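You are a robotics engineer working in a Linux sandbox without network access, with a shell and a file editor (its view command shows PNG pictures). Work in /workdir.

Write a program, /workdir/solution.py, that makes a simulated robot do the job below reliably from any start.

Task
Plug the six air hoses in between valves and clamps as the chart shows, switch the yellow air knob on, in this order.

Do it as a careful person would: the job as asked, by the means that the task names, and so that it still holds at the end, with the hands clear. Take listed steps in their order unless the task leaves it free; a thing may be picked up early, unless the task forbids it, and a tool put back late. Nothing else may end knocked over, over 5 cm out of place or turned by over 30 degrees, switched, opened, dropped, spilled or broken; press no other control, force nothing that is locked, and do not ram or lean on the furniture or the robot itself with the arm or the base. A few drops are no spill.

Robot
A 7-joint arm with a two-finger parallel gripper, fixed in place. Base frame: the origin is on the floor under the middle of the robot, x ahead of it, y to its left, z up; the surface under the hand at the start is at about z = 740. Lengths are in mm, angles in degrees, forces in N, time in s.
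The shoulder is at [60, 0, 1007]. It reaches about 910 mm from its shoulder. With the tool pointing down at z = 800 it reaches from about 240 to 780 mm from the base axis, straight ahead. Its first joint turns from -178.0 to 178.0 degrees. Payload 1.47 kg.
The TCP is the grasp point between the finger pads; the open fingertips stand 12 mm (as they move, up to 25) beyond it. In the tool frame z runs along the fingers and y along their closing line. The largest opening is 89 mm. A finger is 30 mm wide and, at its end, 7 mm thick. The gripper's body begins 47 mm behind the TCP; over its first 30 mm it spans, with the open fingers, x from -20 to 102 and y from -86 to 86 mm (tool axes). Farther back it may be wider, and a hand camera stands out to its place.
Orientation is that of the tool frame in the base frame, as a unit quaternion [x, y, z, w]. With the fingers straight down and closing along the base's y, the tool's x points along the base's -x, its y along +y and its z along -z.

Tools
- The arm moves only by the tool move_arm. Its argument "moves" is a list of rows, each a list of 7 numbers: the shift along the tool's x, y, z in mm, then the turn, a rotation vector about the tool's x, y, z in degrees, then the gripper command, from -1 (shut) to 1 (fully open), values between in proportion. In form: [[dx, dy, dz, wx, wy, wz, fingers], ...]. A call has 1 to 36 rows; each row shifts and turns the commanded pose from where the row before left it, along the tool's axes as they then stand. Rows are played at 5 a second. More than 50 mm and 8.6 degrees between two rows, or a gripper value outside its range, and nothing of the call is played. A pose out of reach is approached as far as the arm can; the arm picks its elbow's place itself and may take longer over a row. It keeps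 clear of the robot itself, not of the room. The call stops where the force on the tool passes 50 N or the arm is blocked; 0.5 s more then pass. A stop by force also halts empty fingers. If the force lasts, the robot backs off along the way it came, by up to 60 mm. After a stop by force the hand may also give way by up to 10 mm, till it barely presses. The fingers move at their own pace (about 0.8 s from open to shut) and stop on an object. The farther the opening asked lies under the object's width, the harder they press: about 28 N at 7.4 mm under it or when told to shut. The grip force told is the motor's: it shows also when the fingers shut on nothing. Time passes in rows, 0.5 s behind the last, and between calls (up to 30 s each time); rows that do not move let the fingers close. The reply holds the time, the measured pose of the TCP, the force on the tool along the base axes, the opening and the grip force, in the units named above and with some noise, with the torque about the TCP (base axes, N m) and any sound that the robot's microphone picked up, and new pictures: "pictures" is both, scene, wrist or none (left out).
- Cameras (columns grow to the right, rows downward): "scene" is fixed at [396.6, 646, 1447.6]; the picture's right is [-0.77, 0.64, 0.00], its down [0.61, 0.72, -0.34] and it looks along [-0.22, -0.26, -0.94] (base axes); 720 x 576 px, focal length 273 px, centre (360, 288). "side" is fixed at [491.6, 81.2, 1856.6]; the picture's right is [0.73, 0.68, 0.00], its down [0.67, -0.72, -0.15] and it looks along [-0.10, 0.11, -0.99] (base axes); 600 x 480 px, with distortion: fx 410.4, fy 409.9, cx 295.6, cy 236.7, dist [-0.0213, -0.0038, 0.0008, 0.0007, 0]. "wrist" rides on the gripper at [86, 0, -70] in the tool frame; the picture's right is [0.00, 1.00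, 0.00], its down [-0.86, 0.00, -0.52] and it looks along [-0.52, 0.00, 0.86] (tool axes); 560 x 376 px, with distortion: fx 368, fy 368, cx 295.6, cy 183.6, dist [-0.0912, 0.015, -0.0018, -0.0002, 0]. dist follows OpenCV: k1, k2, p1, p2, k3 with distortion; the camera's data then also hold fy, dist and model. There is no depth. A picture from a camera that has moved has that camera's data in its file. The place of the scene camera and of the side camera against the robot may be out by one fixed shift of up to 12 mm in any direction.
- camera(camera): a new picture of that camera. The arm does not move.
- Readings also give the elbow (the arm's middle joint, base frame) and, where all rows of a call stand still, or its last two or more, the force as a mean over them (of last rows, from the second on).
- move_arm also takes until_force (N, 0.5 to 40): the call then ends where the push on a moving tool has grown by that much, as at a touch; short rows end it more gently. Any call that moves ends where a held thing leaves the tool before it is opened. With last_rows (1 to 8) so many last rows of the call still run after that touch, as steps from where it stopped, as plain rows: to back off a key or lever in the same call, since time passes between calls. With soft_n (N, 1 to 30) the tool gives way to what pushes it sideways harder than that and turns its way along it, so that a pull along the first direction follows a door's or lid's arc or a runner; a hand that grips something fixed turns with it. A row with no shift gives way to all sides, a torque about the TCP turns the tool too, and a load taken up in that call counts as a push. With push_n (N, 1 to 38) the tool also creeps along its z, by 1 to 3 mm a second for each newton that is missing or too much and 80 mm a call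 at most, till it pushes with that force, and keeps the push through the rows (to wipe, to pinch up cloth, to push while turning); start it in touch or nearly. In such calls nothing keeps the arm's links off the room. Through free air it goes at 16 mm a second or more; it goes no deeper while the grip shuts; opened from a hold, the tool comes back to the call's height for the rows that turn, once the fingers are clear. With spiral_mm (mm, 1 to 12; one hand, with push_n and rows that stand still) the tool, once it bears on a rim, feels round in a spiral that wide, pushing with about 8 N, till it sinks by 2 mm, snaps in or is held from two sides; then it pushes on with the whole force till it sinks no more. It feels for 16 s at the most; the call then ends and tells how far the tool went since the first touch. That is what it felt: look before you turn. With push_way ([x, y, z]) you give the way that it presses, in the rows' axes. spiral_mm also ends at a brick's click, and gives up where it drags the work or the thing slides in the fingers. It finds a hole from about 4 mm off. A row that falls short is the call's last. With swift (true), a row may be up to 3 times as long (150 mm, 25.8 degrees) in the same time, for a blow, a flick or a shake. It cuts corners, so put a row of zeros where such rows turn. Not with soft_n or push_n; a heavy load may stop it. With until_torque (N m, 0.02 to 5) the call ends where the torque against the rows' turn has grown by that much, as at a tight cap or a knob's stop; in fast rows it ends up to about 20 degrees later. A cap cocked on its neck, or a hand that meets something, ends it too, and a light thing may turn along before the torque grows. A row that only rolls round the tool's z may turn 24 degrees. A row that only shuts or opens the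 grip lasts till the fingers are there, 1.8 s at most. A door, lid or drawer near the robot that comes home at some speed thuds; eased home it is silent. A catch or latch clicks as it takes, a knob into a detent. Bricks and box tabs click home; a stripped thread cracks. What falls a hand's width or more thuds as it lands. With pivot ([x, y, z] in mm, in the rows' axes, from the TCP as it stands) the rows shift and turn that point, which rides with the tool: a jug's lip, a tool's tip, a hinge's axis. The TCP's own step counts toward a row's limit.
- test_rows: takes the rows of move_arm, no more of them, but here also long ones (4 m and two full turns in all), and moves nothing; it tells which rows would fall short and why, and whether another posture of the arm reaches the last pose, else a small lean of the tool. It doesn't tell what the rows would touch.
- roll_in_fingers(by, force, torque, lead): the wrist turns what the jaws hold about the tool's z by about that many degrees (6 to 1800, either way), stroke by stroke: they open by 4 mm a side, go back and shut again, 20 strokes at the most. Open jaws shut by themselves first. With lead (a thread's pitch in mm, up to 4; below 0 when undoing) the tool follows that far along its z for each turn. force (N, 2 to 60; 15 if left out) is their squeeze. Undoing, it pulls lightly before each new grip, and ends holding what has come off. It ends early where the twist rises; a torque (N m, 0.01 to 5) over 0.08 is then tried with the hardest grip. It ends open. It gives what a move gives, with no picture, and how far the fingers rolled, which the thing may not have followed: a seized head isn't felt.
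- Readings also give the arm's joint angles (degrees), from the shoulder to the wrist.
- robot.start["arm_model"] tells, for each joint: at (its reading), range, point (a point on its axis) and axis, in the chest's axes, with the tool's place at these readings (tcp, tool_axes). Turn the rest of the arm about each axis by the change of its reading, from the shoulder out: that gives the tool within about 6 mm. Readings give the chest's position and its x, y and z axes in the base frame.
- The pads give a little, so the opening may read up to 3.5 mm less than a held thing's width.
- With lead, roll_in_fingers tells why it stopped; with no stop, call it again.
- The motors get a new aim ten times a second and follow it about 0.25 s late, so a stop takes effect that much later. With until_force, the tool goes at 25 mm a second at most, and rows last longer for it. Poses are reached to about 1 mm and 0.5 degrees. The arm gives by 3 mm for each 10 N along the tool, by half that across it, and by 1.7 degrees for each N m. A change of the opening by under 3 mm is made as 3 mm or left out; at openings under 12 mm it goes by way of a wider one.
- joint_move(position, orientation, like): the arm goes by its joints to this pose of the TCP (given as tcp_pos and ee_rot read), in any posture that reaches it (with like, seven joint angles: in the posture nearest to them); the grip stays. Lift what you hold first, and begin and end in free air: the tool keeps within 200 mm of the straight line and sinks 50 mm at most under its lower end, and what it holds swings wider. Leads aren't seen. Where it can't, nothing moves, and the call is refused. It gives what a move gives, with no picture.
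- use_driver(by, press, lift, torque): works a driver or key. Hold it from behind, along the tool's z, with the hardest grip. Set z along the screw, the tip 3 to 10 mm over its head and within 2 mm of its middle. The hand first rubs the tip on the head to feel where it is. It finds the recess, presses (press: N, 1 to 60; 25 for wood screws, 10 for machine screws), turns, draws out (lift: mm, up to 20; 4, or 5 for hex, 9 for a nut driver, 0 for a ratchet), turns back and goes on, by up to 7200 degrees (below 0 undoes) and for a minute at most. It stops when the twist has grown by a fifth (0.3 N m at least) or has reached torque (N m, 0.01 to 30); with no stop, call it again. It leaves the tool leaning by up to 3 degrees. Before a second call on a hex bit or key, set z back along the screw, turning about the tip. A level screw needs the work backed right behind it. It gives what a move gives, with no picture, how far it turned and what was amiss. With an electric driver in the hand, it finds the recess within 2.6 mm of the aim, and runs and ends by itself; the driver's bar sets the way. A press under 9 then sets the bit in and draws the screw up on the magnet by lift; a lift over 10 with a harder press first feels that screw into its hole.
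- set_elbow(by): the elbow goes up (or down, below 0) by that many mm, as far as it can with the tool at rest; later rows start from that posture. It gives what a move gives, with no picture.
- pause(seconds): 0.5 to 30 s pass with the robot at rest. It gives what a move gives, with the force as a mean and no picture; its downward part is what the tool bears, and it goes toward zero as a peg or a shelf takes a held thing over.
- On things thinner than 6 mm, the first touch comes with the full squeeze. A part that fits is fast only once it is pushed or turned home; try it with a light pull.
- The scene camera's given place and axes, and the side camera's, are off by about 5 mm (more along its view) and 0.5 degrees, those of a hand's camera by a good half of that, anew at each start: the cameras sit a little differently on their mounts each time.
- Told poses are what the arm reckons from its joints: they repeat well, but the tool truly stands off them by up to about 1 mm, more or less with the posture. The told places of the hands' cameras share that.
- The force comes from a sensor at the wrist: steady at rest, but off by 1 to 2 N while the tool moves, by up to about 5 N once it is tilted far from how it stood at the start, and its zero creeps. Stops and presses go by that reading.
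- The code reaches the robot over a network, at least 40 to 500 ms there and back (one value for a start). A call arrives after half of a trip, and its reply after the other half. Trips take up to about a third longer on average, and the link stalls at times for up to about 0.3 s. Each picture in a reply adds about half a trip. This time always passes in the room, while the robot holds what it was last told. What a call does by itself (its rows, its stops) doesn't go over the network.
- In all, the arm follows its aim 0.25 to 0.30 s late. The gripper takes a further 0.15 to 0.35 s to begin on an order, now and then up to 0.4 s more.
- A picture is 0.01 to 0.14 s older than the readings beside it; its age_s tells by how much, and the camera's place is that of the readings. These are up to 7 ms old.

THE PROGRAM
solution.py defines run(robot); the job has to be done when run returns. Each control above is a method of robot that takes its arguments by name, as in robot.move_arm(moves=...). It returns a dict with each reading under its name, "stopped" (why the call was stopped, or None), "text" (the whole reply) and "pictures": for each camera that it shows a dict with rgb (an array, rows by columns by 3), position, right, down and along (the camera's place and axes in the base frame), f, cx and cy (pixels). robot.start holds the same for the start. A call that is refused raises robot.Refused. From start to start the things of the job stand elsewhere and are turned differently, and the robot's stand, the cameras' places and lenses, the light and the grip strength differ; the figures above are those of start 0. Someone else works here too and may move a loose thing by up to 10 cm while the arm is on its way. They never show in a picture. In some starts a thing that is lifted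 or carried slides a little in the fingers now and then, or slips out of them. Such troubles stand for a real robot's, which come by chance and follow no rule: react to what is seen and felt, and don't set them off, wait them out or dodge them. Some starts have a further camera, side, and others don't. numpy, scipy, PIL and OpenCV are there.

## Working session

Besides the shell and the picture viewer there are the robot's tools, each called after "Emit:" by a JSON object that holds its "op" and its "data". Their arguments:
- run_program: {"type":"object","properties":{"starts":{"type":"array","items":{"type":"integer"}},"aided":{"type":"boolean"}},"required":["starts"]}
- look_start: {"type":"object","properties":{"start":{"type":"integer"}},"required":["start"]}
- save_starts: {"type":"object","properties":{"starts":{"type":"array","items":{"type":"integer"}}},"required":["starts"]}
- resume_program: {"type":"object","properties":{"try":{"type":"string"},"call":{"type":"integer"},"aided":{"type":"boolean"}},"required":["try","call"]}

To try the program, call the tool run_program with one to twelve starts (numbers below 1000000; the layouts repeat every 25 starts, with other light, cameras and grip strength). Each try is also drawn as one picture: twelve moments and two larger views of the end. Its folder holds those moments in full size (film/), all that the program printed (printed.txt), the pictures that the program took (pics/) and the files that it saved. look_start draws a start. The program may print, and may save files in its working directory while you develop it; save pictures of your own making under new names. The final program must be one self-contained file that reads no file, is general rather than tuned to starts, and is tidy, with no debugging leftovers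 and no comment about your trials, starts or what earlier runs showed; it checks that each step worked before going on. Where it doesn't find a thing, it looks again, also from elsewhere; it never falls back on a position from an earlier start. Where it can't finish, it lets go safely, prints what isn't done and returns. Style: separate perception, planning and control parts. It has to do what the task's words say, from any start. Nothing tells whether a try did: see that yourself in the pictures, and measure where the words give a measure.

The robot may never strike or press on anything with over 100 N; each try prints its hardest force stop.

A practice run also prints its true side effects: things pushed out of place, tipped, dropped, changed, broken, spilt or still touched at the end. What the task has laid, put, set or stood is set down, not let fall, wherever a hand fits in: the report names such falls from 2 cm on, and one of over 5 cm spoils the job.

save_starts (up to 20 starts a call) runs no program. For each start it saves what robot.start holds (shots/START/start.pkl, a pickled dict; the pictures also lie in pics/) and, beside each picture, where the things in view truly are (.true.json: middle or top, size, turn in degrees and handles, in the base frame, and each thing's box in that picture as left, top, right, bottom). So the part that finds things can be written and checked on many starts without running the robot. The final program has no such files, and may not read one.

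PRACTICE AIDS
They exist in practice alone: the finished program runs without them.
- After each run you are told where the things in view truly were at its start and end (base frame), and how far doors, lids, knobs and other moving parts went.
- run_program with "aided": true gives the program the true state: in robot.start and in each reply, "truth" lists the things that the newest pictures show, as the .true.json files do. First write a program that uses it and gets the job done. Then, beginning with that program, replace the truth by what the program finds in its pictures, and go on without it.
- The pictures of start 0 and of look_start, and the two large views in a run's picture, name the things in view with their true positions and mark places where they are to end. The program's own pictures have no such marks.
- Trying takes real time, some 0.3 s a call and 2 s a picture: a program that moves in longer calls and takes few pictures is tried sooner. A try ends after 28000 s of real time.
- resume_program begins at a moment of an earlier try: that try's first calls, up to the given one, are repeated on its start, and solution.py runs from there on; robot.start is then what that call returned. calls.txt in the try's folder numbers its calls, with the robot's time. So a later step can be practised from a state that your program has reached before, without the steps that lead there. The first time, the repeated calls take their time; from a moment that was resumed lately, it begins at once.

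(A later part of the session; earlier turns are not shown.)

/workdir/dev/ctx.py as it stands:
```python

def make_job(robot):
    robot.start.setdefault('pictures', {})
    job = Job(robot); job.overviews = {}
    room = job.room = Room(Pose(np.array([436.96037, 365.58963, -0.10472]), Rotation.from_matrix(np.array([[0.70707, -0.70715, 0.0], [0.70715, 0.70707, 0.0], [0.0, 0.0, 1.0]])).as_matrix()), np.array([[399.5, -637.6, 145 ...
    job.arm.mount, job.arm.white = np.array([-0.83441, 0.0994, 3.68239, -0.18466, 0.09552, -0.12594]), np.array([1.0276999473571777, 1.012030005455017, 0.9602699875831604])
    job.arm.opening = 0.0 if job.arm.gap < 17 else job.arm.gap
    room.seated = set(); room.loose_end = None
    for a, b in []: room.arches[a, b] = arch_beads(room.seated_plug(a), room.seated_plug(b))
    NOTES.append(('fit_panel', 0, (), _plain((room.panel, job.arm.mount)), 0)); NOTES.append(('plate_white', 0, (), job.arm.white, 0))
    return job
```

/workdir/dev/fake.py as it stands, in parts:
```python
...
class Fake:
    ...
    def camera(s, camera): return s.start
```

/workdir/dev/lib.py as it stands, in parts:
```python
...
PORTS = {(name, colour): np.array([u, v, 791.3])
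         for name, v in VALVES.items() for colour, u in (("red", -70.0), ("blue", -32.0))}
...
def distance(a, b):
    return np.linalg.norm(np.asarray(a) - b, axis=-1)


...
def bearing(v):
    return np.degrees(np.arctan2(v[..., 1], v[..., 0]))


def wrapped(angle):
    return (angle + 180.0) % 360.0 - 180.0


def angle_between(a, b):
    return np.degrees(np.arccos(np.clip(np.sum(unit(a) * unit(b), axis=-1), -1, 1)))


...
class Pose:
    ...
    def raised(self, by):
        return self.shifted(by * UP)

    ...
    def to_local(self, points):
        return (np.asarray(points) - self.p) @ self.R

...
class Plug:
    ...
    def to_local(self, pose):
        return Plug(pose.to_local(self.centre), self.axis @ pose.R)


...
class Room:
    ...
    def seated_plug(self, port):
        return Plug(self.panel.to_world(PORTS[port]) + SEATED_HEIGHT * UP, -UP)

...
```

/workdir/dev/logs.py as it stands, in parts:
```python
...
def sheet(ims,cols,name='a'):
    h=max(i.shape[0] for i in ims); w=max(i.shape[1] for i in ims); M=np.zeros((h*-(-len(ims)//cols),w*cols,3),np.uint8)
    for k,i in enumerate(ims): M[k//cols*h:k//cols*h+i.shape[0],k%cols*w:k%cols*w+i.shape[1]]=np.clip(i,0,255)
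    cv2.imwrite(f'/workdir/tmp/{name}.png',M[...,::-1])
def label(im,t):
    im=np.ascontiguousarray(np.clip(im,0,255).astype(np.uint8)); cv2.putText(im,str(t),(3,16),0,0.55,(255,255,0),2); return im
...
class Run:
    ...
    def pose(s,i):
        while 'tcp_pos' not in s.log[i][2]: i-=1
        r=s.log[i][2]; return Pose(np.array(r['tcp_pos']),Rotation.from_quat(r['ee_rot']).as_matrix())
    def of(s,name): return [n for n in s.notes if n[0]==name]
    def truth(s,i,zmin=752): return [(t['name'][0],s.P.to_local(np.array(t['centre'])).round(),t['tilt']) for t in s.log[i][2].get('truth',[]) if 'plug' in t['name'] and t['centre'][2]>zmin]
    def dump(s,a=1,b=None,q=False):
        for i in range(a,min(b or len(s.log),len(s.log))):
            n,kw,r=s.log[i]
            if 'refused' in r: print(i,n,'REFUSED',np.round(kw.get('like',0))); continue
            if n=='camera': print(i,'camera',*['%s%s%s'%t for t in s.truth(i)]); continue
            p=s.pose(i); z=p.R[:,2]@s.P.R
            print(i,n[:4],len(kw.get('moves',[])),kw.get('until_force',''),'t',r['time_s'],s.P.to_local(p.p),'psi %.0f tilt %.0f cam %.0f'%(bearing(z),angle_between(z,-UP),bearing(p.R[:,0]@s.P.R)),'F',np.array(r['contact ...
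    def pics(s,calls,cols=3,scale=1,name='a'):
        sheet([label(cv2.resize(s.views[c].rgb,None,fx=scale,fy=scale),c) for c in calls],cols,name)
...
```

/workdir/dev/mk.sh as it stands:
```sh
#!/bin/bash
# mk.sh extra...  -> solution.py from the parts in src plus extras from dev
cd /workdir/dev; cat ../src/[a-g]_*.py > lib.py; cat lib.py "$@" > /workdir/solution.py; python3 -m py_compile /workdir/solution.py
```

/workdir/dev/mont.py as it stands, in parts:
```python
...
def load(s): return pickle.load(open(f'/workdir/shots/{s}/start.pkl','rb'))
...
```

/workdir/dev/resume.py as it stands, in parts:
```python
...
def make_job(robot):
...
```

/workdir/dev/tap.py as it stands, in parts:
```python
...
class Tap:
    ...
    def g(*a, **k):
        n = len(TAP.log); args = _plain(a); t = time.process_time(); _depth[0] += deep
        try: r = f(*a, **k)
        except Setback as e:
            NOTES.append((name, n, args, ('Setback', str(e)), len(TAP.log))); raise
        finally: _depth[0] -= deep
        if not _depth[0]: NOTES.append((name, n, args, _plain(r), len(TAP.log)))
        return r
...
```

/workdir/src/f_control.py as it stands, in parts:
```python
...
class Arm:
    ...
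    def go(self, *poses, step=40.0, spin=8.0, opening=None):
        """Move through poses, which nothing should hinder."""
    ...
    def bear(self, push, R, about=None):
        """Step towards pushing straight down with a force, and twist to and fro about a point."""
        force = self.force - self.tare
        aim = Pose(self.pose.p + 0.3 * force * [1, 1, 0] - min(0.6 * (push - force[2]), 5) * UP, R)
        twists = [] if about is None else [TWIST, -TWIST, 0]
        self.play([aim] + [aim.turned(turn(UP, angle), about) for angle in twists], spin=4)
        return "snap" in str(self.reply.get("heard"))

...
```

View /workdir/runs/019_start17/film.png

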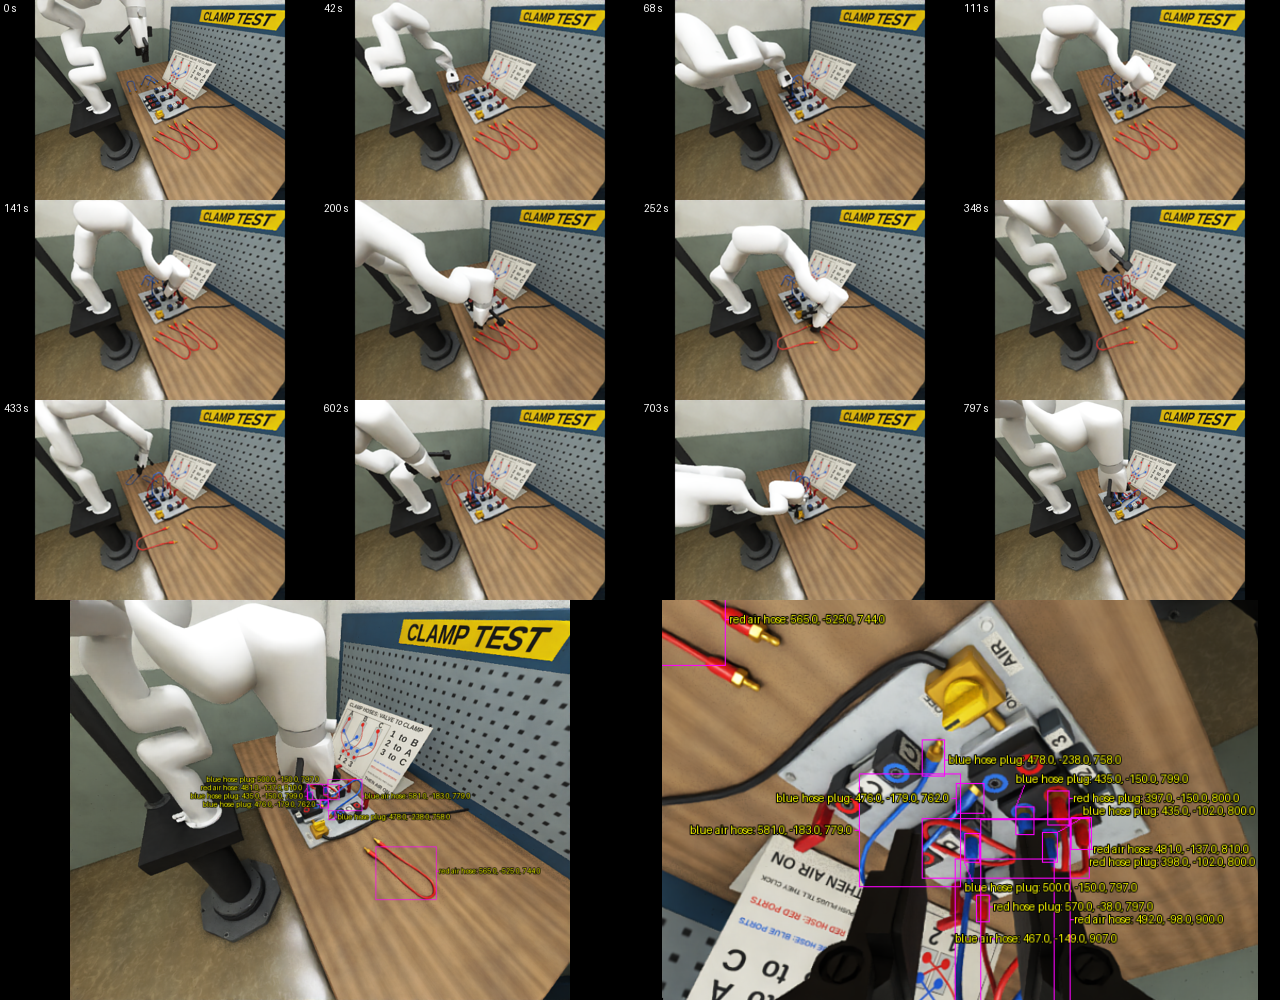

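```bash
cd /workdir/dev; python3 -c "
from logs import *
r=Run('019_start17'); print(sorted(r.views)); r.dump(156,204)
"
```

```text
[2, 5, 7, 9, 12, 16, 25, 38, 41, 43, 46, 51, 81, 83, 85, 88, 93, 107, 110, 124, 126, 128, 130, 133, 146, 150, 160, 176, 179, 182, 186, 191, 205, 208, 221, 223, 225, 227, 231, 240, 254, 257, 259, 262, 267, 281, 285, 294, 314, 316, 318, 322, 327, 348, 350, 352, 356, 365, 380, 382, 385, 397, 399, 403, 405, 408, 410, 413, 415, 418, 420]
156 joint_move REFUSED [-108.  -40.   74.   92.   14.   72. -135.]
157 join 0  t 301.4 [  26.2 -139.  1275.1] psi -24 tilt 49 cam 54 F [ 0.2  0.3 -1.5] gap 14.3   
158 join 0  t 303.7 [ 101.     2.4 1183.4] psi -75 tilt 36 cam 105 F [-0.1  0.3 -1.4] gap 14.1   
159 move 18  t 308.2 [ 99.1  21.3 873.8] psi -75 tilt 36 cam 105 F [ 0.2  0.5 -1.3] gap 14.1   
160 camera b[ 33.  -0. 798.]1 b[-32.  48. 801.]0 r[105.   3. 850.]5 r[ 49. -34. 773.]15
161 move 3  t 310.4 [ 98.4  18.9 841.2] psi -76 tilt 37 cam 105 F [-0.1  0.6 -1.3] gap 14.1   
162 move 7 9 t 312.7 [ 98.8  19.1 831.1] psi -76 tilt 37 cam 105 F [-2.2  1.3  5.5] gap 14.1   
163 move 1  t 313.7 [ 98.4  19.1 828.1] psi -76 tilt 37 cam 105 F [ 0.3 -0.1  3.4] gap 14.1   
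164 move 1  t 314.8 [ 98.6  19.2 827.2] psi -76 tilt 37 cam 104 F [-5.2  2.5 12.4] gap 14.3   
165 move 9  t 317.5 [ 98.3  19.  825.9] psi -76 tilt 37 cam 105 F [-0.7 -0.  11. ] gap 14.1   
166 move 1  t 318.6 [ 98.4  18.9 825.7] psi -76 tilt 37 cam 105 F [-3.4  2.4 18.7] gap 14.3   
167 move 9  t 321.3 [ 97.8  20.1 821.4] psi -76 tilt 37 cam 105 F [0.9 0.1 8.9] gap 14.1 snap  
168 move 1  t 322.4 [ 97.3  20.3 821.7] psi -76 tilt 36 cam 106 F [ 5.6 -1.3 -7.2] gap 14.3   
169 move 1  t 323.4 [ 97.7  20.5 821.8] psi -77 tilt 36 cam 105 F [ 0.3  3.2 -7.9] gap 14.3   
170 move 1  t 324.5 [ 97.4  20.7 821.6] psi -76 tilt 37 cam 105 F [-0.   1.8 -7.9] gap 14.3   
171 move 1  t 325.6 [ 97.6  19.7 821.6] psi -76 tilt 37 cam 105 F [-2.5  1.1  2.1] gap 14.1   
172 move 1  t 327.5 [ 97.7  19.6 821.6] psi -76 tilt 37 cam 105 F [-0.1  0.6 -1.1] gap 28.4   
173 move 10  t 330.4 [  87.    61.6 1033.8] psi -76 tilt 37 cam 105 F [-0.1  0.6 -0.9] gap 28.4   
174 join 0  t 332.3 [ 155.1  -12.9 1064.2] psi -51 tilt 25 cam 114 F [-0.3  0.2 -0.4] gap 28.4   
175 join 0  t 334.5 [ -95.   -93.3 1043.5] psi 60 tilt 35 cam 122 F [-0.4 -0.5 -0.4] gap 28.4   
176 camera b[ 33.  -0. 798.]1 b[-32.  48. 801.]0 r[103.  -0. 798.]1 r[ 51. -29. 773.]13
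177 join 0  t 337.1 [ -27.5 -170.6 1046.1] psi 38 tilt 44 cam 52 F [ 0.1  0.3 -0.4] gap 28.4   
178 join 0  t 339.6 [ -54.6 -241.9  996. ] psi 27 tilt 46 cam -51 F [-0.3 -0.1 -0.5] gap 28.4   
179 camera b[ 33.  -0. 798.]1 b[-32.  48. 801.]0 r[103.  -0. 798.]1 r[ 51. -29. 773.]13
180 join 0  t 342.1 [ -94.  -203.1 1014.6] psi 4 tilt 43 cam -66 F [ 0.3  0.  -0.3] gap 28.4   
181 join 0  t 343.6 [-142.9 -148.7  995.8] psi -8 tilt 46 cam -86 F [ 0.5 -0.2 -0.6] gap 28.4   
182 camera b[ 33.  -0. 798.]1 b[-32.  48. 801.]0 r[103.  -0. 798.]1 r[ 51. -29. 773.]13
183 join 0  t 347.8 [ -64.  -118.6 1105. ] psi 29 tilt 40 cam -74 F [-0.2 -0.2 -0.6] gap 28.4   
184 join 0  t 349.7 [  32.1  -85.4 1057.7] psi 71 tilt 35 cam -83 F [ 0.  -0.4  0. ] gap 28.4   
185 move 7  t 351.9 [ 32.5 -85.4 858.2] psi 70 tilt 35 cam -84 F [-0.2 -0.1 -0.5] gap 28.4   
186 camera b[ 33.  -0. 798.]1 b[-32.  48. 801.]0 r[103.  -0. 798.]1 r[ 51. -29. 773.]13
187 move 3  t 354.2 [ 39.4 -62.3 824.2] psi 70 tilt 34 cam -85 F [-0.5 -0.3  0.1] gap 27.9   
188 move 8 4 t 356.7 [ 46.  -46.3 800. ] psi 69 tilt 33 cam -86 F [-0.2 -0.2 -0.4] gap 28.4   
189 move 1  t 358.4 [ 46.2 -46.5 800.2] psi 69 tilt 33 cam -86 F [-0.1 -0.3  0. ] gap 14.3   
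190 move 13  t 361.8 [-75.1  27.  880.1] psi 76 tilt 36 cam -105 F [ 0.1 -0.2 -0.7] gap 14.3   
191 camera b[ 33.  -0. 798.]1 b[-32.  48. 801.]0 r[103.  -0. 798.]1 r[-71.  47. 855.]2
192 move 3  t 363.9 [-77.6  30.  844.1] psi 70 tilt 35 cam -105 F [-0.3 -0.3 -0.6] gap 14.3   
193 move 8 9 t 366.4 [-76.4  29.5 831.8] psi 71 tilt 36 cam -105 F [-2.6 -1.1  5. ] gap 14.3   
194 move 1  t 367.5 [-76.1  29.6 830.6] psi 71 tilt 36 cam -105 F [-3.   2.  11.7] gap 14.3   
195 move 1  t 368.6 [-76.3  29.7 830.1] psi 70 tilt 36 cam -105 F [-1.7  1.7 13.3] gap 14.3   
196 move 9  t 371.3 [-76.4  29.8 825.9] psi 70 tilt 35 cam -105 F [ 0.5 -0.1  4.8] gap 14.3 snap  
197 move 1  t 372.4 [-77.   30.4 826.7] psi 70 tilt 34 cam -106 F [  3.6  -4.7 -11.4] gap 14.3   
198 move 1  t 373.4 [-76.7  29.6 826.1] psi 71 tilt 36 cam -105 F [-3.  -2.1 -0.1] gap 14.3   
199 move 1  t 374.5 [-76.7  30.4 826.6] psi 71 tilt 35 cam -105 F [ 1.1 -1.9 -9.1] gap 14.3   
200 move 1  t 375.6 [-76.5  29.7 826.2] psi 72 tilt 36 cam -105 F [-3.9  2.   4.7] gap 14.3   
201 move 1  t 377.5 [-76.4  29.6 826.2] psi 72 tilt 36 cam -105 F [ 0.1 -0.3 -0.3] gap 28.4   
202 move 10  t 380.4 [ -90.5   -8.2 1041.3] psi 70 tilt 36 cam -105 F [ 0.  -0.4 -0.4] gap 28.4   
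203 join 0  t 385.0 [ -23.5  101.1 1071.3] psi 81 tilt 33 cam -8 F [0.2 0.5 0. ] gap 28.4   
```

```bash
cd /workdir/dev; python3 -c "
from logs import *
r=Run('019_start17')
t=r.log[205][2]['truth']
for x in t:
    if 'plug' not in x['name']: print(x)
last={}
for i,(n,kw,x) in enumerate(r.log[:396]):
    out=[]
    for t in x.get('truth',[]):
        if 'air hose' in t['name']:
            c=r.P.to_local(np.array(t['centre']))
            if abs(c[1])<200 and c[2]>760:
                k=(t['name'][0],tuple(np.round(c/12)),round(t['size'][2]/12))
                if k not in last: out.append('%s c%s s%s'%(t['name'][0],c.round().astype(int),np.round(t['size']).astype(int))); last[k]=1
    if out: print(i,*out)
" | cut -c1-400
```

```text
{'name': 'blue air hose', 'centre': [469.0, -131.0, 911.0], 'corners': [[436.0, -126.0, 948.0], [500.0, -151.0, 869.0], [505.0, -141.0, 947.0], [435.0, -102.0, 821.0]], 'top_z': 990.0}
{'name': 'blue air hose', 'centre': [510.0, 203.0, 746.0], 'corners': [[431.0, 149.0, 748.0], [481.0, 108.0, 748.0], [570.0, 244.0, 744.0], [536.0, 274.0, 750.0]], 'top_z': 750.0}
{'name': 'blue air hose', 'centre': [551.0, 212.0, 746.0], 'corners': [[514.0, 277.0, 743.0], [551.0, 119.0, 751.0], [591.0, 126.0, 748.0], [559.0, 284.0, 743.0]], 'top_z': 751.0}
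{'name': 'red air hose', 'centre': [284.0, -404.0, 744.0], 'corners': [[214.0, -417.0, 742.0], [370.0, -464.0, 748.0], [378.0, -377.0, 748.0], [221.0, -367.0, 743.0]], 'top_z': 748.0}
{'name': 'red air hose', 'centre': [481.0, -133.0, 905.0], 'corners': [[397.0, -101.0, 821.0], [570.0, -150.0, 818.0], [570.0, -150.0, 818.0], [397.0, -101.0, 821.0]], 'top_z': 971.0}
{'name': 'red air hose', 'centre': [565.0, -525.0, 744.0], 'corners': [[517.0, -442.0, 748.0], [560.0, -600.0, 743.0], [604.0, -587.0, 743.0], [567.0, -430.0, 748.0]], 'top_z': 748.0}Traceback (most recent call last):
  File "<string>", line 14, in <module>
    k=(t['name'][0],tuple(np.round(c/12)),round(t['size'][2]/12))
                                                ~^^^^^^^^
KeyError: 'size'
```

```bash
cd /workdir/dev; cat >> logs.py <<'E'
def arches(r,a=0,b=10**6):
    """changes of the hoses over the panel: centroid, top"""
    last=[]
    for i,(n,kw,x) in enumerate(r.log):
        if not a<=i<b: continue
        out=[]
        for t in x.get('truth',[]):
            if 'air hose' in t['name']:
                c=r.P.to_local(np.array(t['centre'])); k=np.append(c,t['top_z'])
                if abs(c[1])<200 and 760<c[2]<960 and not any(n==t['name'] and distance(k,o)<7 for n,o in last):
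                    last=[(n,o) for n,o in last if not(n==t['name'] and distance(k,o)<25)]+[(t['name'],k)]; out.append('%s(%d,%d,%d)^%d'%(t['name'][0],*k))
        if out: print(i,*out,end=' | ')
    print()
E
python3 -c "
from logs import *
for s in (17,15,1):
    r=Run('019_start%d'%s); arches(r); print()
r=Run('019_start17'); r.dump(237,253); r.pics([205,254,257,259,314,316,318,348,380],3)
"
```

```text
24 b(15,-12,928)^998 | 26 b(3,-4,916)^990 | 27 b(0,3,911)^988 | 50 b(-25,23,932)^1008 | 52 b(-11,17,919)^997 | 73 b(-23,7,930)^1003 | 74 b(-13,16,922)^999 | 75 b(-1,10,909)^986 | 92 b(-23,18,932)^1007 | 94 b(-10,13,919)^996 | 95 b(-6,11,914)^991 | 99 b(-2,7,909)^986 | 159 r(39,-30,911)^983 | 161 r(48,-22,902)^978 | 162 r(52,-14,898)^975 | 167 r(55,-8,894)^972 | 190 b(2,24,911)^989 r(29,16,929)^996 | 192 r(17,17,913)^979 | 193 r(14,17,907)^974 | 239 b(3,2,908)^984 b(17,54,913)^985 r(24,-2,874)^923 | 241 b(0,51,903)^979 r(17,-16,843)^882 | 242 b(-5,45,899)^976 r(16,-17,834)^875 | 245 b(0,7,909)^987 | 246 r(14,-15,829)^870 | 251 b(-8,36,897)^976 r(16,-18,870)^910 | 266 b(-16,45,932)^1004 | 268 b(-9,53,918)^992 | 269 b(-7,56,912)^985 | 293 r(-145,20,906)^978 | 295 r(-135,24,896)^971 | 296 r(-131,18,895)^971 | 299 r(-127,27,892)^968 r(16,-20,865)^899 | 302 r(19,-16,869)^910 | 305 r(-124,19,891)^968 | 326 r(14,44,925)^988 | 328 r(19,49,910)^972 | 335 r(21,50,905)^966 | 339 b(-4,62,909)^983 r(22,52,900)^961 | 364 b(37,-24,911)^981 | 366 b(30,-26,900)^974 | 367 b(22,-30,897)^973 | 384 r(17,-22,849)^878 | 386 r(15,-16,836)^871 | 387 r(14,-12,824)^862 | 389 b(-2,-4,905)^978 b(-8,-51,930)^1006 r(22,45,899)^959 r(11,-49,861)^894 | 390 b(-1,1,907)^983 b(-17,-35,935)^1010 b(-13,65,907)^980 r(22,52,900)^962 r(13,-25,868)^907 | 391 b(4,-36,913)^991 r(14,-20,853)^882 | 392 r(14,-20,839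)^871 | 393 b(19,-36,895)^972 | 394 b(113,-33,779)^814 b(-5,63,909)^983 r(13,12,810)^856 | 

38 b(42,63,913)^984 | 40 b(29,63,903)^979 | 41 b(22,57,900)^977 | 63 b(-16,42,933)^1008 | 65 b(-3,36,920)^998 | 66 b(1,34,915)^993 | 69 b(5,33,911)^989 | 123 r(-22,102,913)^985 | 125 r(-23,89,903)^978 | 126 r(-23,80,898)^974 | 131 r(-32,79,896)^974 | 134 r(-25,79,895)^972 | 147 r(5,14,928)^995 | 149 r(15,12,912)^980 | 150 r(17,12,907)^975 | 160 r(20,15,903)^971 | 207 b(3,65,911)^981 b(9,39,910)^987 r(27,11,876)^926 | 209 b(-2,55,902)^976 b(8,36,910)^989 r(25,12,865)^908 | 211 b(-5,49,898)^973 r(24,12,860)^903 | 219 b(-8,41,896)^973 r(19,2,892)^952 | 229 b(-19,15,848)^898 | 230 b(-18,11,841)^893 | 231 b(-15,7,831)^884 | 233 b(3,31,911)^990 | 234 b(-19,12,845)^898 | 235 b(-3,33,880)^925 | 243 b(-20,39,842)^893 b(27,21,854)^894 | 244 b(-23,33,833)^890 b(26,17,848)^891 | 245 b(-22,25,822)^890 | 247 b(29,11,843)^889 | 248 b(-25,36,839)^893 b(40,31,855)^904 | 249 b(-8,36,860)^906 b(27,51,894)^954 | 

25 b(40,48,906)^976 | 27 b(29,55,898)^972 | 28 b(25,46,896)^972 | 32 b(18,45,895)^972 | 47 b(40,51,885)^958 | 48 b(60,56,855)^915 | 50 b(42,53,877)^946 | 58 b(54,89,816)^848 | 61 b(39,90,821)^861 | 

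237 join 0  t 452.1 [  28.6  145.6 1214.8] psi 70 tilt 4 cam -62 F [-0.1 -0.3 -0.4] gap 14.3   
238 join 0  t 453.5 [ -30.8   -2.3 1184.8] psi 105 tilt 36 cam -75 F [-0.5  0.2 -1.1] gap 14.3   
239 move 18  t 458.1 [-27.1 -19.5 875. ] psi 105 tilt 36 cam -75 F [-0.2 -1.2  0.7] gap 14.3   
240 camera b[ 33.  -0. 798.]1 b[-32.  48. 801.]0 b[-32.  -0. 851.]1 b[ 21.  53. 774.]10 r[103.  -0. 798.]0 r[-70.  48. 801.]1
241 move 3  t 460.1 [-27.5 -17.7 842.3] psi 104 tilt 35 cam -75 F [-0.7 -1.2  0.4] gap 14.3   
242 move 7 9 t 462.4 [-28.  -18.4 831.2] psi 104 tilt 35 cam -75 F [-1.7 -0.6  5.4] gap 14.3   
243 move 1  t 463.5 [-27.8 -18.4 829.8] psi 105 tilt 35 cam -75 F [-3.2 -0.8  8.8] gap 14.3   
244 move 1  t 464.5 [-27.7 -18.6 828.6] psi 104 tilt 35 cam -75 F [-2. -0. 16.] gap 14.3   
245 move 9  t 467.2 [-28.1 -18.4 824.4] psi 103 tilt 35 cam -75 F [2.6 0.3 6.1] gap 14.3 snap  
246 move 1  t 468.3 [-27.9 -18.  824.7] psi 104 tilt 34 cam -75 F [ 4.7 -0.7 -7.9] gap 14.3   
247 move 1  t 469.4 [-27.2 -18.4 824.7] psi 105 tilt 35 cam -75 F [ 0.2 -3.  -3.3] gap 14.3   
248 move 1  t 470.4 [-27.5 -18.5 824.8] psi 104 tilt 35 cam -75 F [-0.8 -3.4 -5.2] gap 14.3   
249 move 1  t 471.5 [-27.2 -18.8 824.5] psi 105 tilt 36 cam -75 F [-4.3 -1.8  6.6] gap 14.3   
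250 move 1  t 473.4 [-27.3 -18.9 824.8] psi 105 tilt 36 cam -75 F [-0.8 -0.8  0.4] gap 27.9   
251 move 10  t 476.3 [ -18.   -56.8 1038.5] psi 104 tilt 35 cam -75 F [-0.3 -0.4 -0.2] gap 27.9   
252 join 0  t 479.1 [ -19.7  112.8 1061.1] psi 157 tilt 10 cam 55 F [-0.3 -0.1 -0.8] gap 27.9   
```

View /workdir/tmp/a.png

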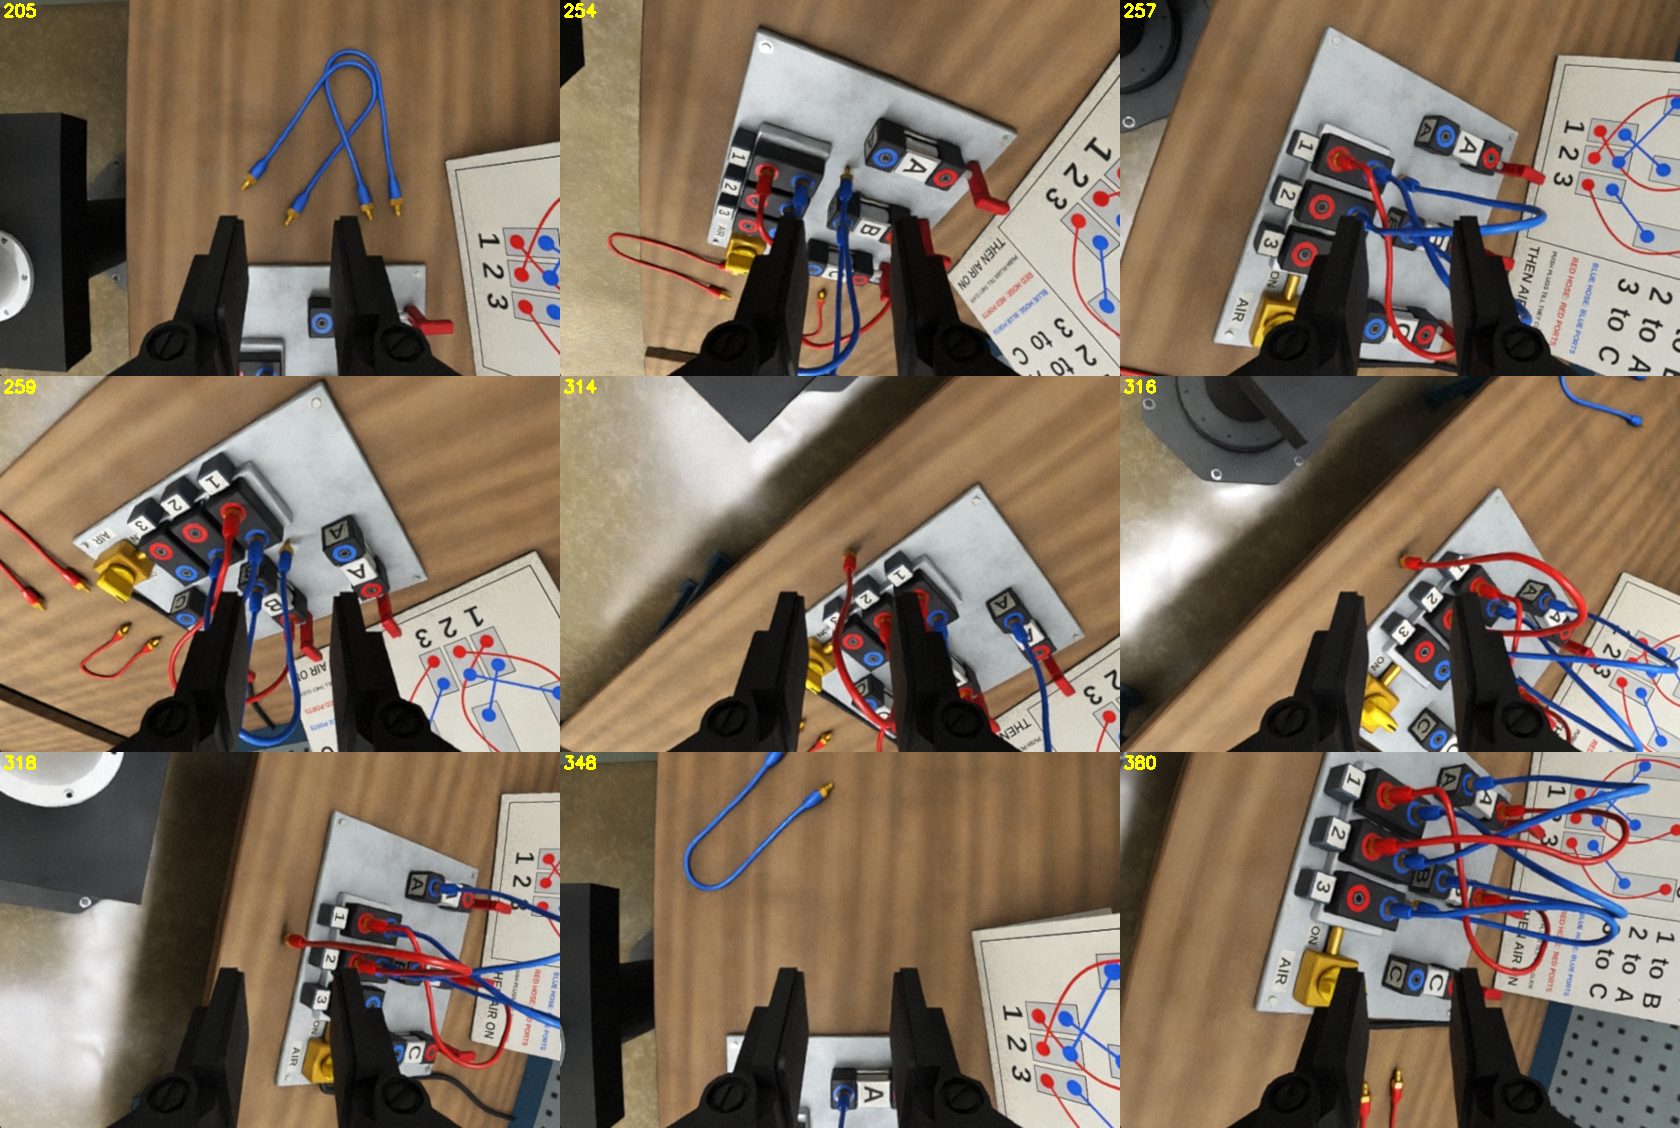

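```bash
cd /workdir/dev; python3 -c "
from logs import *
r=Run('019_start1'); r.dump(22,38)
print([i for i,(n,k,x) in enumerate(r.log[:40]) if 'refused' in x])
print('weights')
for s in (17,15,0):
    r=Run('019_start%d'%s)
    for n in r.of('grasp'):
        if not isinstance(n[3],tuple):
            i=n[4]-1; print(s,i,[np.round(r.log[k][2]['contact_force'],1).tolist() for k in (i-5,i-4,i-2,i-1,i) if 'contact_force' in r.log[k][2]], r.log[i][2]['finger_gap'])
"; cat x5.py | head -40
```

```text
22 move 16  t 41.3 [-138.7  298.7 1096.6] psi -101 tilt 54 cam -99 F [-0.6 -0.1  0.5] gap 14.4   
23 join 0  t 43.9 [-193.5  181.1 1243.6] psi 142 tilt 24 cam -83 F [0.6 0.1 0.1] gap 14.4   
24 join 0  t 45.5 [ -48.    24.2 1185. ] psi 75 tilt 36 cam -105 F [ 0.9 -0.6  1.2] gap 14.4   
25 move 19  t 50.0 [-37.6  28.6 874.3] psi 75 tilt 36 cam -105 F [ 0.9 -0.4  1.2] gap 14.4   
26 camera b[-33.  47. 850.]2 b[ 15.  45. 772.]23
27 move 3  t 51.8 [-37.1  30.5 843.4] psi 74 tilt 35 cam -105 F [ 0.8 -0.3  1.1] gap 14.4   
28 move 7 9 t 54.0 [-37.2  30.1 833.5] psi 74 tilt 35 cam -105 F [-1.1  1.2  8.6] gap 14.4   
29 move 1  t 54.9 [-37.   30.  830.6] psi 74 tilt 35 cam -105 F [-1.2  0.2  7.1] gap 14.4   
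30 move 1  t 55.9 [-36.9  29.7 829.4] psi 74 tilt 35 cam -105 F [-2.   0.7 14. ] gap 14.4   
31 move 9  t 58.5 [-37.1  30.6 825.9] psi 73 tilt 35 cam -105 F [0.3 0.7 9. ] gap 14.4 snap  
32 move 1  t 59.4 [-38.   30.2 826.4] psi 73 tilt 35 cam -105 F [ 5.9 -0.2 -5.6] gap 14.4   
33 move 1  t 60.4 [-37.6  29.9 826.3] psi 75 tilt 35 cam -105 F [ 1.8 -2.6 -3.7] gap 14.4   
34 move 1  t 61.3 [-37.6  30.1 826.2] psi 74 tilt 35 cam -105 F [ 1.6 -2.8 -6.1] gap 14.4   
35 move 1  t 62.4 [-37.4  30.  826. ] psi 74 tilt 36 cam -105 F [-4.2 -0.7  5.8] gap 14.4   
36 move 1  t 64.2 [-37.3  30.  826.1] psi 75 tilt 36 cam -105 F [ 1.  -0.3  1.7] gap 28.0   
37 move 10  t 66.9 [ -49.3   -9.5 1040.1] psi 73 tilt 36 cam -105 F [ 0.9 -0.1  1.7] gap 28.0   
[]
weights
17 21 [[0.6, 0.9, -0.8], [0.4, 0.4, -0.9], [0.2, 0.8, -1.1], [0.3, 0.6, -1.2]] 14.3
17 115 [[0.0, 0.2, -0.1], [0.0, 0.1, -0.3], [-0.2, 0.2, -0.1], [-0.1, -0.1, -1.1]] 14.7
17 138 [[-0.3, -0.1, 0.4], [-0.4, 0.3, -0.3], [0.4, -0.2, 0.9], [0.3, 0.1, -0.5]] 15.2
17 155 [[0.3, 0.6, -0.9], [-0.1, 0.6, -1.1], [0.3, 0.7, -1.0], [0.3, 0.3, -1.7]] 14.3
17 213 [[-0.2, 0.0, -0.7], [-0.1, -0.1, -0.7], [-0.3, 0.1, -0.6], [-0.2, -0.2, -1.2]] 15.6
17 236 [[0.2, 1.0, -1.5], [0.2, 0.7, -1.6], [-0.1, 0.8, -1.5], [0.0, 0.6, -1.6]] 14.3
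17 290 [[0.3, 0.2, -0.9], [0.1, -0.2, -0.8], [0.1, 0.4, -0.9], [0.3, 0.3, -1.4]] 14.3
17 361 [[0.1, -0.5, -0.3], [0.3, 0.1, -0.2], [0.2, -0.1, 0.0], [0.5, 0.0, 0.0]] 14.3
15 20 [[-0.2, -0.2, 0.3], [-0.2, -0.3, 0.1], [-0.1, -0.2, 0.3], [-0.1, 0.0, -0.5]] 14.8
15 36 [[-0.5, 0.1, -0.4], [-0.5, -0.1, 0.4], [-0.5, -0.1, 0.6], [-0.6, 0.2, 0.0]] 14.4
15 85 [[-0.3, -0.2, -0.3], [-0.4, 0.0, -0.3], [0.0, 0.3, 0.7], [-0.1, 0.3, -0.3]] 14.4
15 103 [[0.1, -0.2, 0.8], [0.2, -0.2, 0.0], [0.3, -0.2, 0.2], [0.2, -0.3, -0.5]] 14.8
15 120 [[0.5, 0.0, 0.4], [0.5, -0.1, 0.2], [0.5, 0.0, 0.0], [0.6, -0.1, -0.5]] 14.4
15 179 [[0.2, 0.0, 0.3], [0.0, 0.3, 0.1], [0.2, 0.2, 0.4], [0.4, 0.2, -0.6]] 14.8
15 197 [[0.4, -0.4, 0.2], [0.8, 0.2, 0.4], [0.4, -0.3, 0.4], [0.3, -0.3, -0.4]] 14.4
0 21 [[0.4, -0.1, 0.0], [0.7, -0.4, 0.0], [0.5, -0.3, -0.1], [0.3, -0.3, -0.3]] 14.4
0 63 [[0.2, 0.0, 0.0], [0.1, -0.1, 0.1], [0.0, -0.3, -0.1], [0.2, 0.0, -0.7]] 14.8
0 86 [[0.9, -0.3, 0.0], [0.4, 0.1, 0.0], [0.4, -0.1, 0.1], [0.5, -0.1, -0.4]] 14.4
0 113 [[-0.2, 0.3, -0.4], [0.4, 1.1, -0.2], [1.1, -0.3, 1.2], [1.3, -0.7, 2.4], [0.1, -0.1, -0.5]] 14.4
0 143 [[0.1, -0.1, -0.4], [-0.3, 0.1, 0.1], [-0.4, 0.4, 0.2], [0.1, 0.2, 0.2], [0.2, 0.5, -0.5]] 14.4
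def run(robot):
    job = make_job(robot); arm = job.arm; room = job.room
    port = room.panel.to_world(PORTS['B', 'blue'])
    def show(tag, pic=False):
        z = arm.pose.R[:, 2] @ room.panel.R
        t = ''
        if pic:
            r = robot.camera(camera='wrist'); t = [(room.panel.to_local(np.array(t['centre'])).round().astype(int).tolist(), t['tilt']) for t in r['truth'] if 'blue hose plug' in t['name'] and t['centre'][2] > 790]
        m = (1000 * np.array(arm.reply['moment']) - np.cross(port - arm.pose.p, arm.force)) @ room.panel.R
        print(tag, room.panel.to_local(arm.pose.p).round(1), '%.1f' % angle_between(z, -UP), (arm.force @ room.panel.R).round(1), m.round(), arm.reply.get('heard') or '', t)
        return arm.reply.get('heard')
    R = arm.pose.R
    for goal in (10, 14, 17, 20, 23, 26):
        done = False
        for k in range(3):
            arm.play([Pose(arm.pose.p + 0.3 * arm.force * [1, 1, 0] - 0.6 * (goal - arm.force[2]) * UP, R)]); done = done or show(goal)
        if done: break
        p = arm.pose
        arm.play([p.turned(turn(UP, a), port) for a in (8, -8, 0)], spin=4)
        if show('tw'): break
    show('end', True)
```

```bash
cd /workdir/dev; python3 resume.py 019_start1 35; cat > x6.py <<'E'

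def run(robot):
    job = make_job(robot); arm = job.arm; room = job.room
    port = room.seated_plug(('1', 'blue')).centre
    def show(tag, pic=False):
        t = ''
        if pic:
            r = robot.camera(camera='wrist'); t = [(room.panel.to_local(np.array(t['centre'])).round().astype(int).tolist(), t['tilt']) for t in r['truth'] if 'blue hose plug' in t['name'] and t['centre'][2] > 760]
        print(tag, room.panel.to_local(arm.pose.p).round(1), (arm.force @ room.panel.R).round(1), arm.reply.get('heard') or '', t)
        return arm.reply.get('heard')
    R = arm.pose.R; arm.tare = np.array([0.9, 0.3, 1.2])
    show('start', True)
    arm.bear(14, R); show('push'); arm.bear(16, R, port); show('push tw', True); arm.bear(0, R)
    z = arm.pose.p[2]
    for pull in (8, 12, 16, 20, 24, 28, 32):
        arm.bear(-pull, R); a = show(pull); arm.bear(-pull, R); a = show(pull) or a
        arm.bear(-pull, R, port); a = show('tw', True) or a
        if a or arm.pose.p[2] > z + 14: break
    arm.go(arm.pose.raised(40), step=10); show('up', True)
    for k in range(3):
        arm.go(arm.pose.raised(50), step=15); show('up', True)
    robot.pause(seconds=2); show('still', True)
E
./mk.sh ctx.py x6.py tap.py
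```

```text
seated set()
```

Emit:
{"op": "resume_program", "data": {"try": "019_start1", "call": 35, "aided": true}}

```text
start 1: the program ran to its end; ended at 88 s after 23 calls; force stops 0; side effects: hs blue1 a is still touched; picture: runs/020_start1/film.png
truly, at the start (base frame, mm): blue air hose middle [55.0, 512.0, 744.0]; blue hose plug middle [91.0, 402.0, 748.0], turned -93.0 degrees; blue hose plug middle [136.0, 429.0, 748.0], turned -14.0 degrees; blue air hose middle [145.0, 606.0, 744.0]; blue hose plug middle [173.0, 494.0, 748.0], turned -98.0 degrees; blue hose plug middle [219.0, 517.0, 748.0], turned -19.0 degrees; blue air hose middle [217.0, 671.0, 744.0]; blue hose plug middle [254.0, 561.0, 748.0], turned -93.0 degrees; blue hose plug middle [298.0, 588.0, 748.0], turned -14.0 degrees; red air hose middle [625.0, 5.0, 744.0]; red hose plug middle [513.0, 27.0, 748.0], turned 29.0 degrees; red hose plug middle [532.0, 75.0, 748.0], turned -44.0 degrees; red air hose middle [680.0, 84.0, 744.0]; red hose plug middle [575.0, 136.0, 748.0], turned -13.0 degrees; red hose plug middle [610.0, 175.0, 748.0], turned -90.0 degrees; red air hose middle [767.0, 155.0, 744.0]
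truly, at the end (base frame, mm): blue air hose middle [405.0, 399.0, 1035.0]; blue hose plug middle [345.0, 341.0, 1010.0], turned 121.0 degrees; blue hose plug middle [399.0, 388.0, 880.0], turned 127.0 degrees; blue air hose middle [145.0, 606.0, 744.0]; blue hose plug middle [173.0, 494.0, 748.0], turned -98.0 degrees; blue hose plug middle [219.0, 517.0, 748.0], turned -19.0 degrees; blue air hose middle [217.0, 671.0, 744.0]; blue hose plug middle [254.0, 561.0, 748.0], turned -93.0 degrees; blue hose plug middle [298.0, 588.0, 748.0], turned -14.0 degrees; red air hose middle [625.0, 5.0, 744.0]; red hose plug middle [513.0, 27.0, 748.0], turned 29.0 degrees; red hose plug middle [532.0, 75.0, 748.0], turned -44.0 degrees; red air hose middle [680.0, 84.0, 744.0]; red hose plug middle [575.0, 136.0, 748.0], turned -13.0 degrees; red hose plug middle [610.0, 175.0, 748.0], turned -90.0 degrees; red air hose middle [767.0, 155.0, 744.0]
start [-37.4  30.  826. ] [-4.2 -0.7  5.8]  [([-32, 49, 802], 1), ([12, 45, 773], 17)]
push [-37.1  29.9 824. ] [-3.1 -0.1 12.1]  
push tw [-37.1  29.6 823.7] [-3.8 -0.3 16.3]  [([-32, 49, 800], 0), ([12, 45, 773], 17)]
8 [-37.5  29.5 824.4] [ 3.7 -1.5 -5.4]  
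8 [-37.8  29.  824.3] [ 1.6 -2.  -7.8]  
tw [-37.9  29.  825.7] [ 2.4  0.6 -2.9]  [([-33, 48, 802], 1), ([11, 44, 773], 17)]
12 [-37.4  29.7 831.6] [-1.6 -0.1  0.2]  
12 [-37.4  28.6 837.9] [ 0.8 -0.3  1.2] pop 
tw [-38.7  29.2 844.9] [ 0.8 -0.1  1.2]  [([-33, 48, 821], 1), ([13, 44, 773], 19)]
up [-38.2  29.2 885.6] [ 0.6 -0.4  1.4]  [([-32, 47, 861], 1), ([14, 44, 773], 22)]
up [-38.2  29.  935.1] [ 0.8 -0.1  1.3]  [([-32, 47, 911], 1), ([28, 45, 783], 16)]
up [-38.1  29.4 985. ] [ 1.  -0.1  1.2]  [([-33, 48, 961], 1), ([31, 44, 832], 15)]
up [ -37.8   28.8 1035.3] [ 0.8 -0.1  1.1]  [([-32, 47, 1011], 1), ([39, 43, 882], 13)]
still [ -37.8   28.8 1035.3] [ 0.8 -0.1  1.1]  [([-32, 47, 1011], 1), ([39, 43, 881], 13)]
real 86 cpu 1 robot 87 calls 24
```

```bash
cd /workdir/dev; python3 -c "
from logs import *
for name in ['019_start17','019_start15','019_start1','019_start0','014_start0','014_start1','014_start15','014_start17']:
    try: r=Run(name)
    except Exception as e: print(name,e); continue
    for n in r.of('plan_pick'):
        t=n[3]
        if t is None: continue
        a,b=t.hose.plugs
        s=[m for m in r.of('seat_plug') if m[1]>=n[1]]
        if not s: continue
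        i=s[0][1]; tr=r.truth(i); port=PORTS[s[0][2][2]]
        held=min(tr,key=lambda x:distance(x[1],port+[0,0,60])); free=[x for x in tr if x[0]==held[0] and x[1][2]<805 and min(distance(x[1],p+[0,0,8]) for p in PORTS.values())>6]
        z=r.pose(i).R[:,2]@r.P.R
        print(name,i,'bench width %.0f splay %.0f'%(distance(a.centre,b.centre),angle_between(a.axis,b.axis)),'side',t.hose.side,[('%.0f at %.0f'%(distance(f[1][:2],held[1][:2]),wrapped(bearing(f[1]-held[1])-bearing(z))),f[2],f[1][2]) for f in free])
"
python3 - <<'E'
import json,glob,numpy as np
W=[]
for s in range(25):
    t=json.load(open(glob.glob(f'/workdir/shots/{s}/pics/*scene.true.json')[0])) if glob.glob(f'/workdir/shots/{s}/pics/*scene.true.json') else None
    if t is None: print(s,glob.glob(f'/workdir/shots/{s}/*')); break
    t=t if isinstance(t,list) else t.get('things',t)
    w=[]
    for k,x in enumerate(t):
        if 'air hose' in x['name'] and k+2<len(t) and 'plug' in t[k+1]['name'] and 'plug' in t[k+2]['name']:
            w.append(int(np.linalg.norm(np.array(t[k+1]['centre'])-t[k+2]['centre'])))
    print(s,w,end='; ')
E
```

```text
019_start17 25 bench width 52 splay 0 side -1 [('112 at 37', 4, np.float64(798.0))]
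019_start17 160 bench width 109 splay 30 side 1 [('67 at -72', 15, np.float64(773.0))]
019_start17 240 bench width 59 splay 5 side 1 [('75 at -60', 10, np.float64(774.0))]
019_start17 294 bench width 90 splay 15 side -1 [('78 at 79', 10, np.float64(764.0))]
019_start17 365 bench width 78 splay 10 side 1 [('64 at -43', 13, np.float64(774.0))]
019_start15 39 bench width 100 splay 20 side 1 [('79 at -69', 9, np.float64(773.0))]
019_start15 124 bench width 96 splay 20 side -1 []
019_start15 208 bench width 105 splay 20 side 1 [('66 at -45', 12, np.float64(773.0))]
019_start1 26 bench width 50 splay 10 side 1 [('48 at -77', 23, np.float64(772.0))]
019_start0 24 bench width 52 splay 5 side -1 [('82 at 54', 9, np.float64(774.0))]
019_start0 89 bench width 79 splay 10 side 1 [('61 at -67', 66, np.float64(762.0)), ('93 at -93', 109, np.float64(796.0)), ('83 at -53', 12, np.float64(774.0))]
014_start15 61 bench width 114 splay 25 side -1 [('64 at 90', 15, np.float64(772.0))]
014_start17 24 bench width 52 splay 0 side -1 [('69 at 71', 13, np.float64(773.0))]
0 [51, 51, 31, 52, 51]; 1 [52, 51, 51, 51, 52]; 2 [51, 52, 47, 51, 51]; 3 [52, 51, 51, 51, 52]; 4 [50, 52, 51, 53, 50]; 5 [51, 51, 51, 52, 51]; 6 [47, 42, 51, 51, 18]; 7 [52, 39, 51, 52, 52]; 8 [51, 52, 20, 52, 51]; 9 [51, 50, 51, 45, 43]; 10 [51, 52, 51, 52, 51]; 11 [52, 51, 51, 51, 52]; 12 [44, 16, 51, 52, 51]; 13 [54, 76, 51, 51, 51]; 14 [51, 52, 52, 52, 52]; 15 [29, 36, 51, 36, 33]; 16 [51, 51, 52, 52, 51]; 17 [52, 67, 38, 44, 41]; 18 [51, 51, 51, 52, 51]; 19 [51, 50, 50, 51, 37]; 20 [52, 50, 37, 52, 32]; 21 [51, 17, 36, 51, 42]; 22 [51, 51, 51, 51, 51]; 23 [39, 37, 51, 51, 52]; 24 [52, 51, 52, 52, 51]; 
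```

```bash
cd /workdir/dev; python3 -c "
from logs import *
r=Run('019_start17')
print([t for t in r.log[51][2]['truth'] if 'plug' in t['name']][:2])
ims=[]
for name in ['019_start17','019_start15','019_start1','019_start0']:
    r=Run(name)
    for n in r.of('fit_held_plug'):
        v=r.views[n[1]-1]; g=n[2][2]; seen,fit=n[3]
        ts=[t for t in r.log[v.call][2]['truth'] if 'plug' in t['name'] and distance(t['centre'],v.hand.p)<50]
        if ts:
            t=ts[0]; c=v.hand.to_local(np.array(t['centre']))
            print(name,v.call,'true c',c,'tilt',t['tilt'],'prior',g.centre,'%.0f'%np.degrees(np.arctan2(g.axis[0],g.axis[2])),'seen',seen.centre,'%.0f %.0f'%(np.degrees(np.arctan2(seen.axis[0],seen.axis[2])),np.degrees(np.arcsin(seen.axis[1]))),round(fit,2),'gap',v.gap)
        ims.append(label(cv2.resize(v.rgb[90:290,195:395],None,fx=1.4,fy=1.4),name[9:]+':%d'%v.call))
sheet(ims,6)
"

```

```text
[{'name': 'blue hose plug', 'centre': [499.0, -149.0, 851.0], 'size': [17.0, 15.0, 46.0], 'yaw': -97.0, 'tilt': 6, 'foot_top_z': [828.0, 875.0]}, {'name': 'blue hose plug', 'centre': [435.0, -102.0, 800.0], 'size': [17.0, 15.0, 46.0], 'yaw': -75.0, 'tilt': 1, 'foot_top_z': [777.0, 823.0]}]
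019_start17 25 true c [-1.1  0.6 31.4] tilt 2 prior [-1.1  0.  32.6] 35 seen [-2.8  0.2 31.8] 36 0 0.88 gap 14.3
019_start17 51 true c [ 2.5  0.7 32.2] tilt 6 prior [ 2.2  0.  29.4] 36 seen [ 2.2 -0.  29.7] 36 1 0.86 gap 14.3
019_start17 93 true c [ 2.6 -1.  31.6] tilt 3 prior [ 2.1  0.  30.4] 36 seen [ 1.7 -0.8 30.8] 37 -1 0.86 gap 14.3
019_start17 160 true c [-1.8  0.7 31. ] tilt 5 prior [-1.3  0.  32.2] 37 seen [-2.9 -0.1 31.3] 37 1 0.87 gap 14.1
019_start17 191 true c [-1.1  1.  32.2] tilt 2 prior [-1.5  0.  32.6] 36 seen [-2.7 -0.3 32.1] 35 2 0.88 gap 14.3
019_start17 240 true c [-1.6 -0.1 31.3] tilt 1 prior [-1.5 -0.  32.5] 35 seen [-3.4 -0.3 31.1] 35 0 0.91 gap 14.3
019_start17 267 true c [ 2.5  0.3 30.9] tilt 2 prior [ 1.6  0.  30.6] 36 seen [ 1.6 -0.2 30.8] 37 1 0.87 gap 14.3
019_start17 294 true c [-1.6 -0.3 29.7] tilt 2 prior [-1.6  0.  32.4] 35 seen [-3.5 -0.4 31.2] 35 -1 0.89 gap 14.3
019_start17 327 true c [ 1.3 -0.3 31.6] tilt 2 prior [ 1.8  0.  30.8] 36 seen [ 1.  -0.7 30.8] 35 2 0.84 gap 14.3
019_start17 365 true c [-1.2 -0.4 31.2] tilt 2 prior [-1.4  0.  32.8] 35 seen [-3.2 -1.1 31.5] 35 -0 0.88 gap 14.3
019_start15 39 true c [-0.3  0.3 30.3] tilt 3 prior [-0.7  0.  32. ] 36 seen [-2.1 -0.9 31. ] 36 1 0.91 gap 14.4
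019_start15 64 true c [ 2.4 -0.  31.8] tilt 1 prior [ 1.3  0.  29.7] 36 seen [ 1.8 -0.7 30.5] 35 -0 0.88 gap 14.4
019_start15 208 true c [-1.2 -0.4 32.6] tilt 2 prior [-1.4  0.  32.5] 35 seen [-2.7 -1.  31.8] 36 0 0.88 gap 14.4
019_start1 26 true c [-0.8  0.  30.6] tilt 2 prior [-1.6 -0.  32.3] 35 seen [-2.9  0.1 31.7] 35 1 0.89 gap 14.4
019_start0 24 true c [-0.2  0.5 30.4] tilt 8 prior [-1.3 -0.  32.5] 35 seen [-2.1  0.2 31.6] 36 -0 0.92 gap 14.4
019_start0 89 true c [-0.4 -0.5 30.8] tilt 6 prior [-1.2 -0.  32.4] 36 seen [-1.9  0.3 31.6] 37 1 0.91 gap 14.4
```

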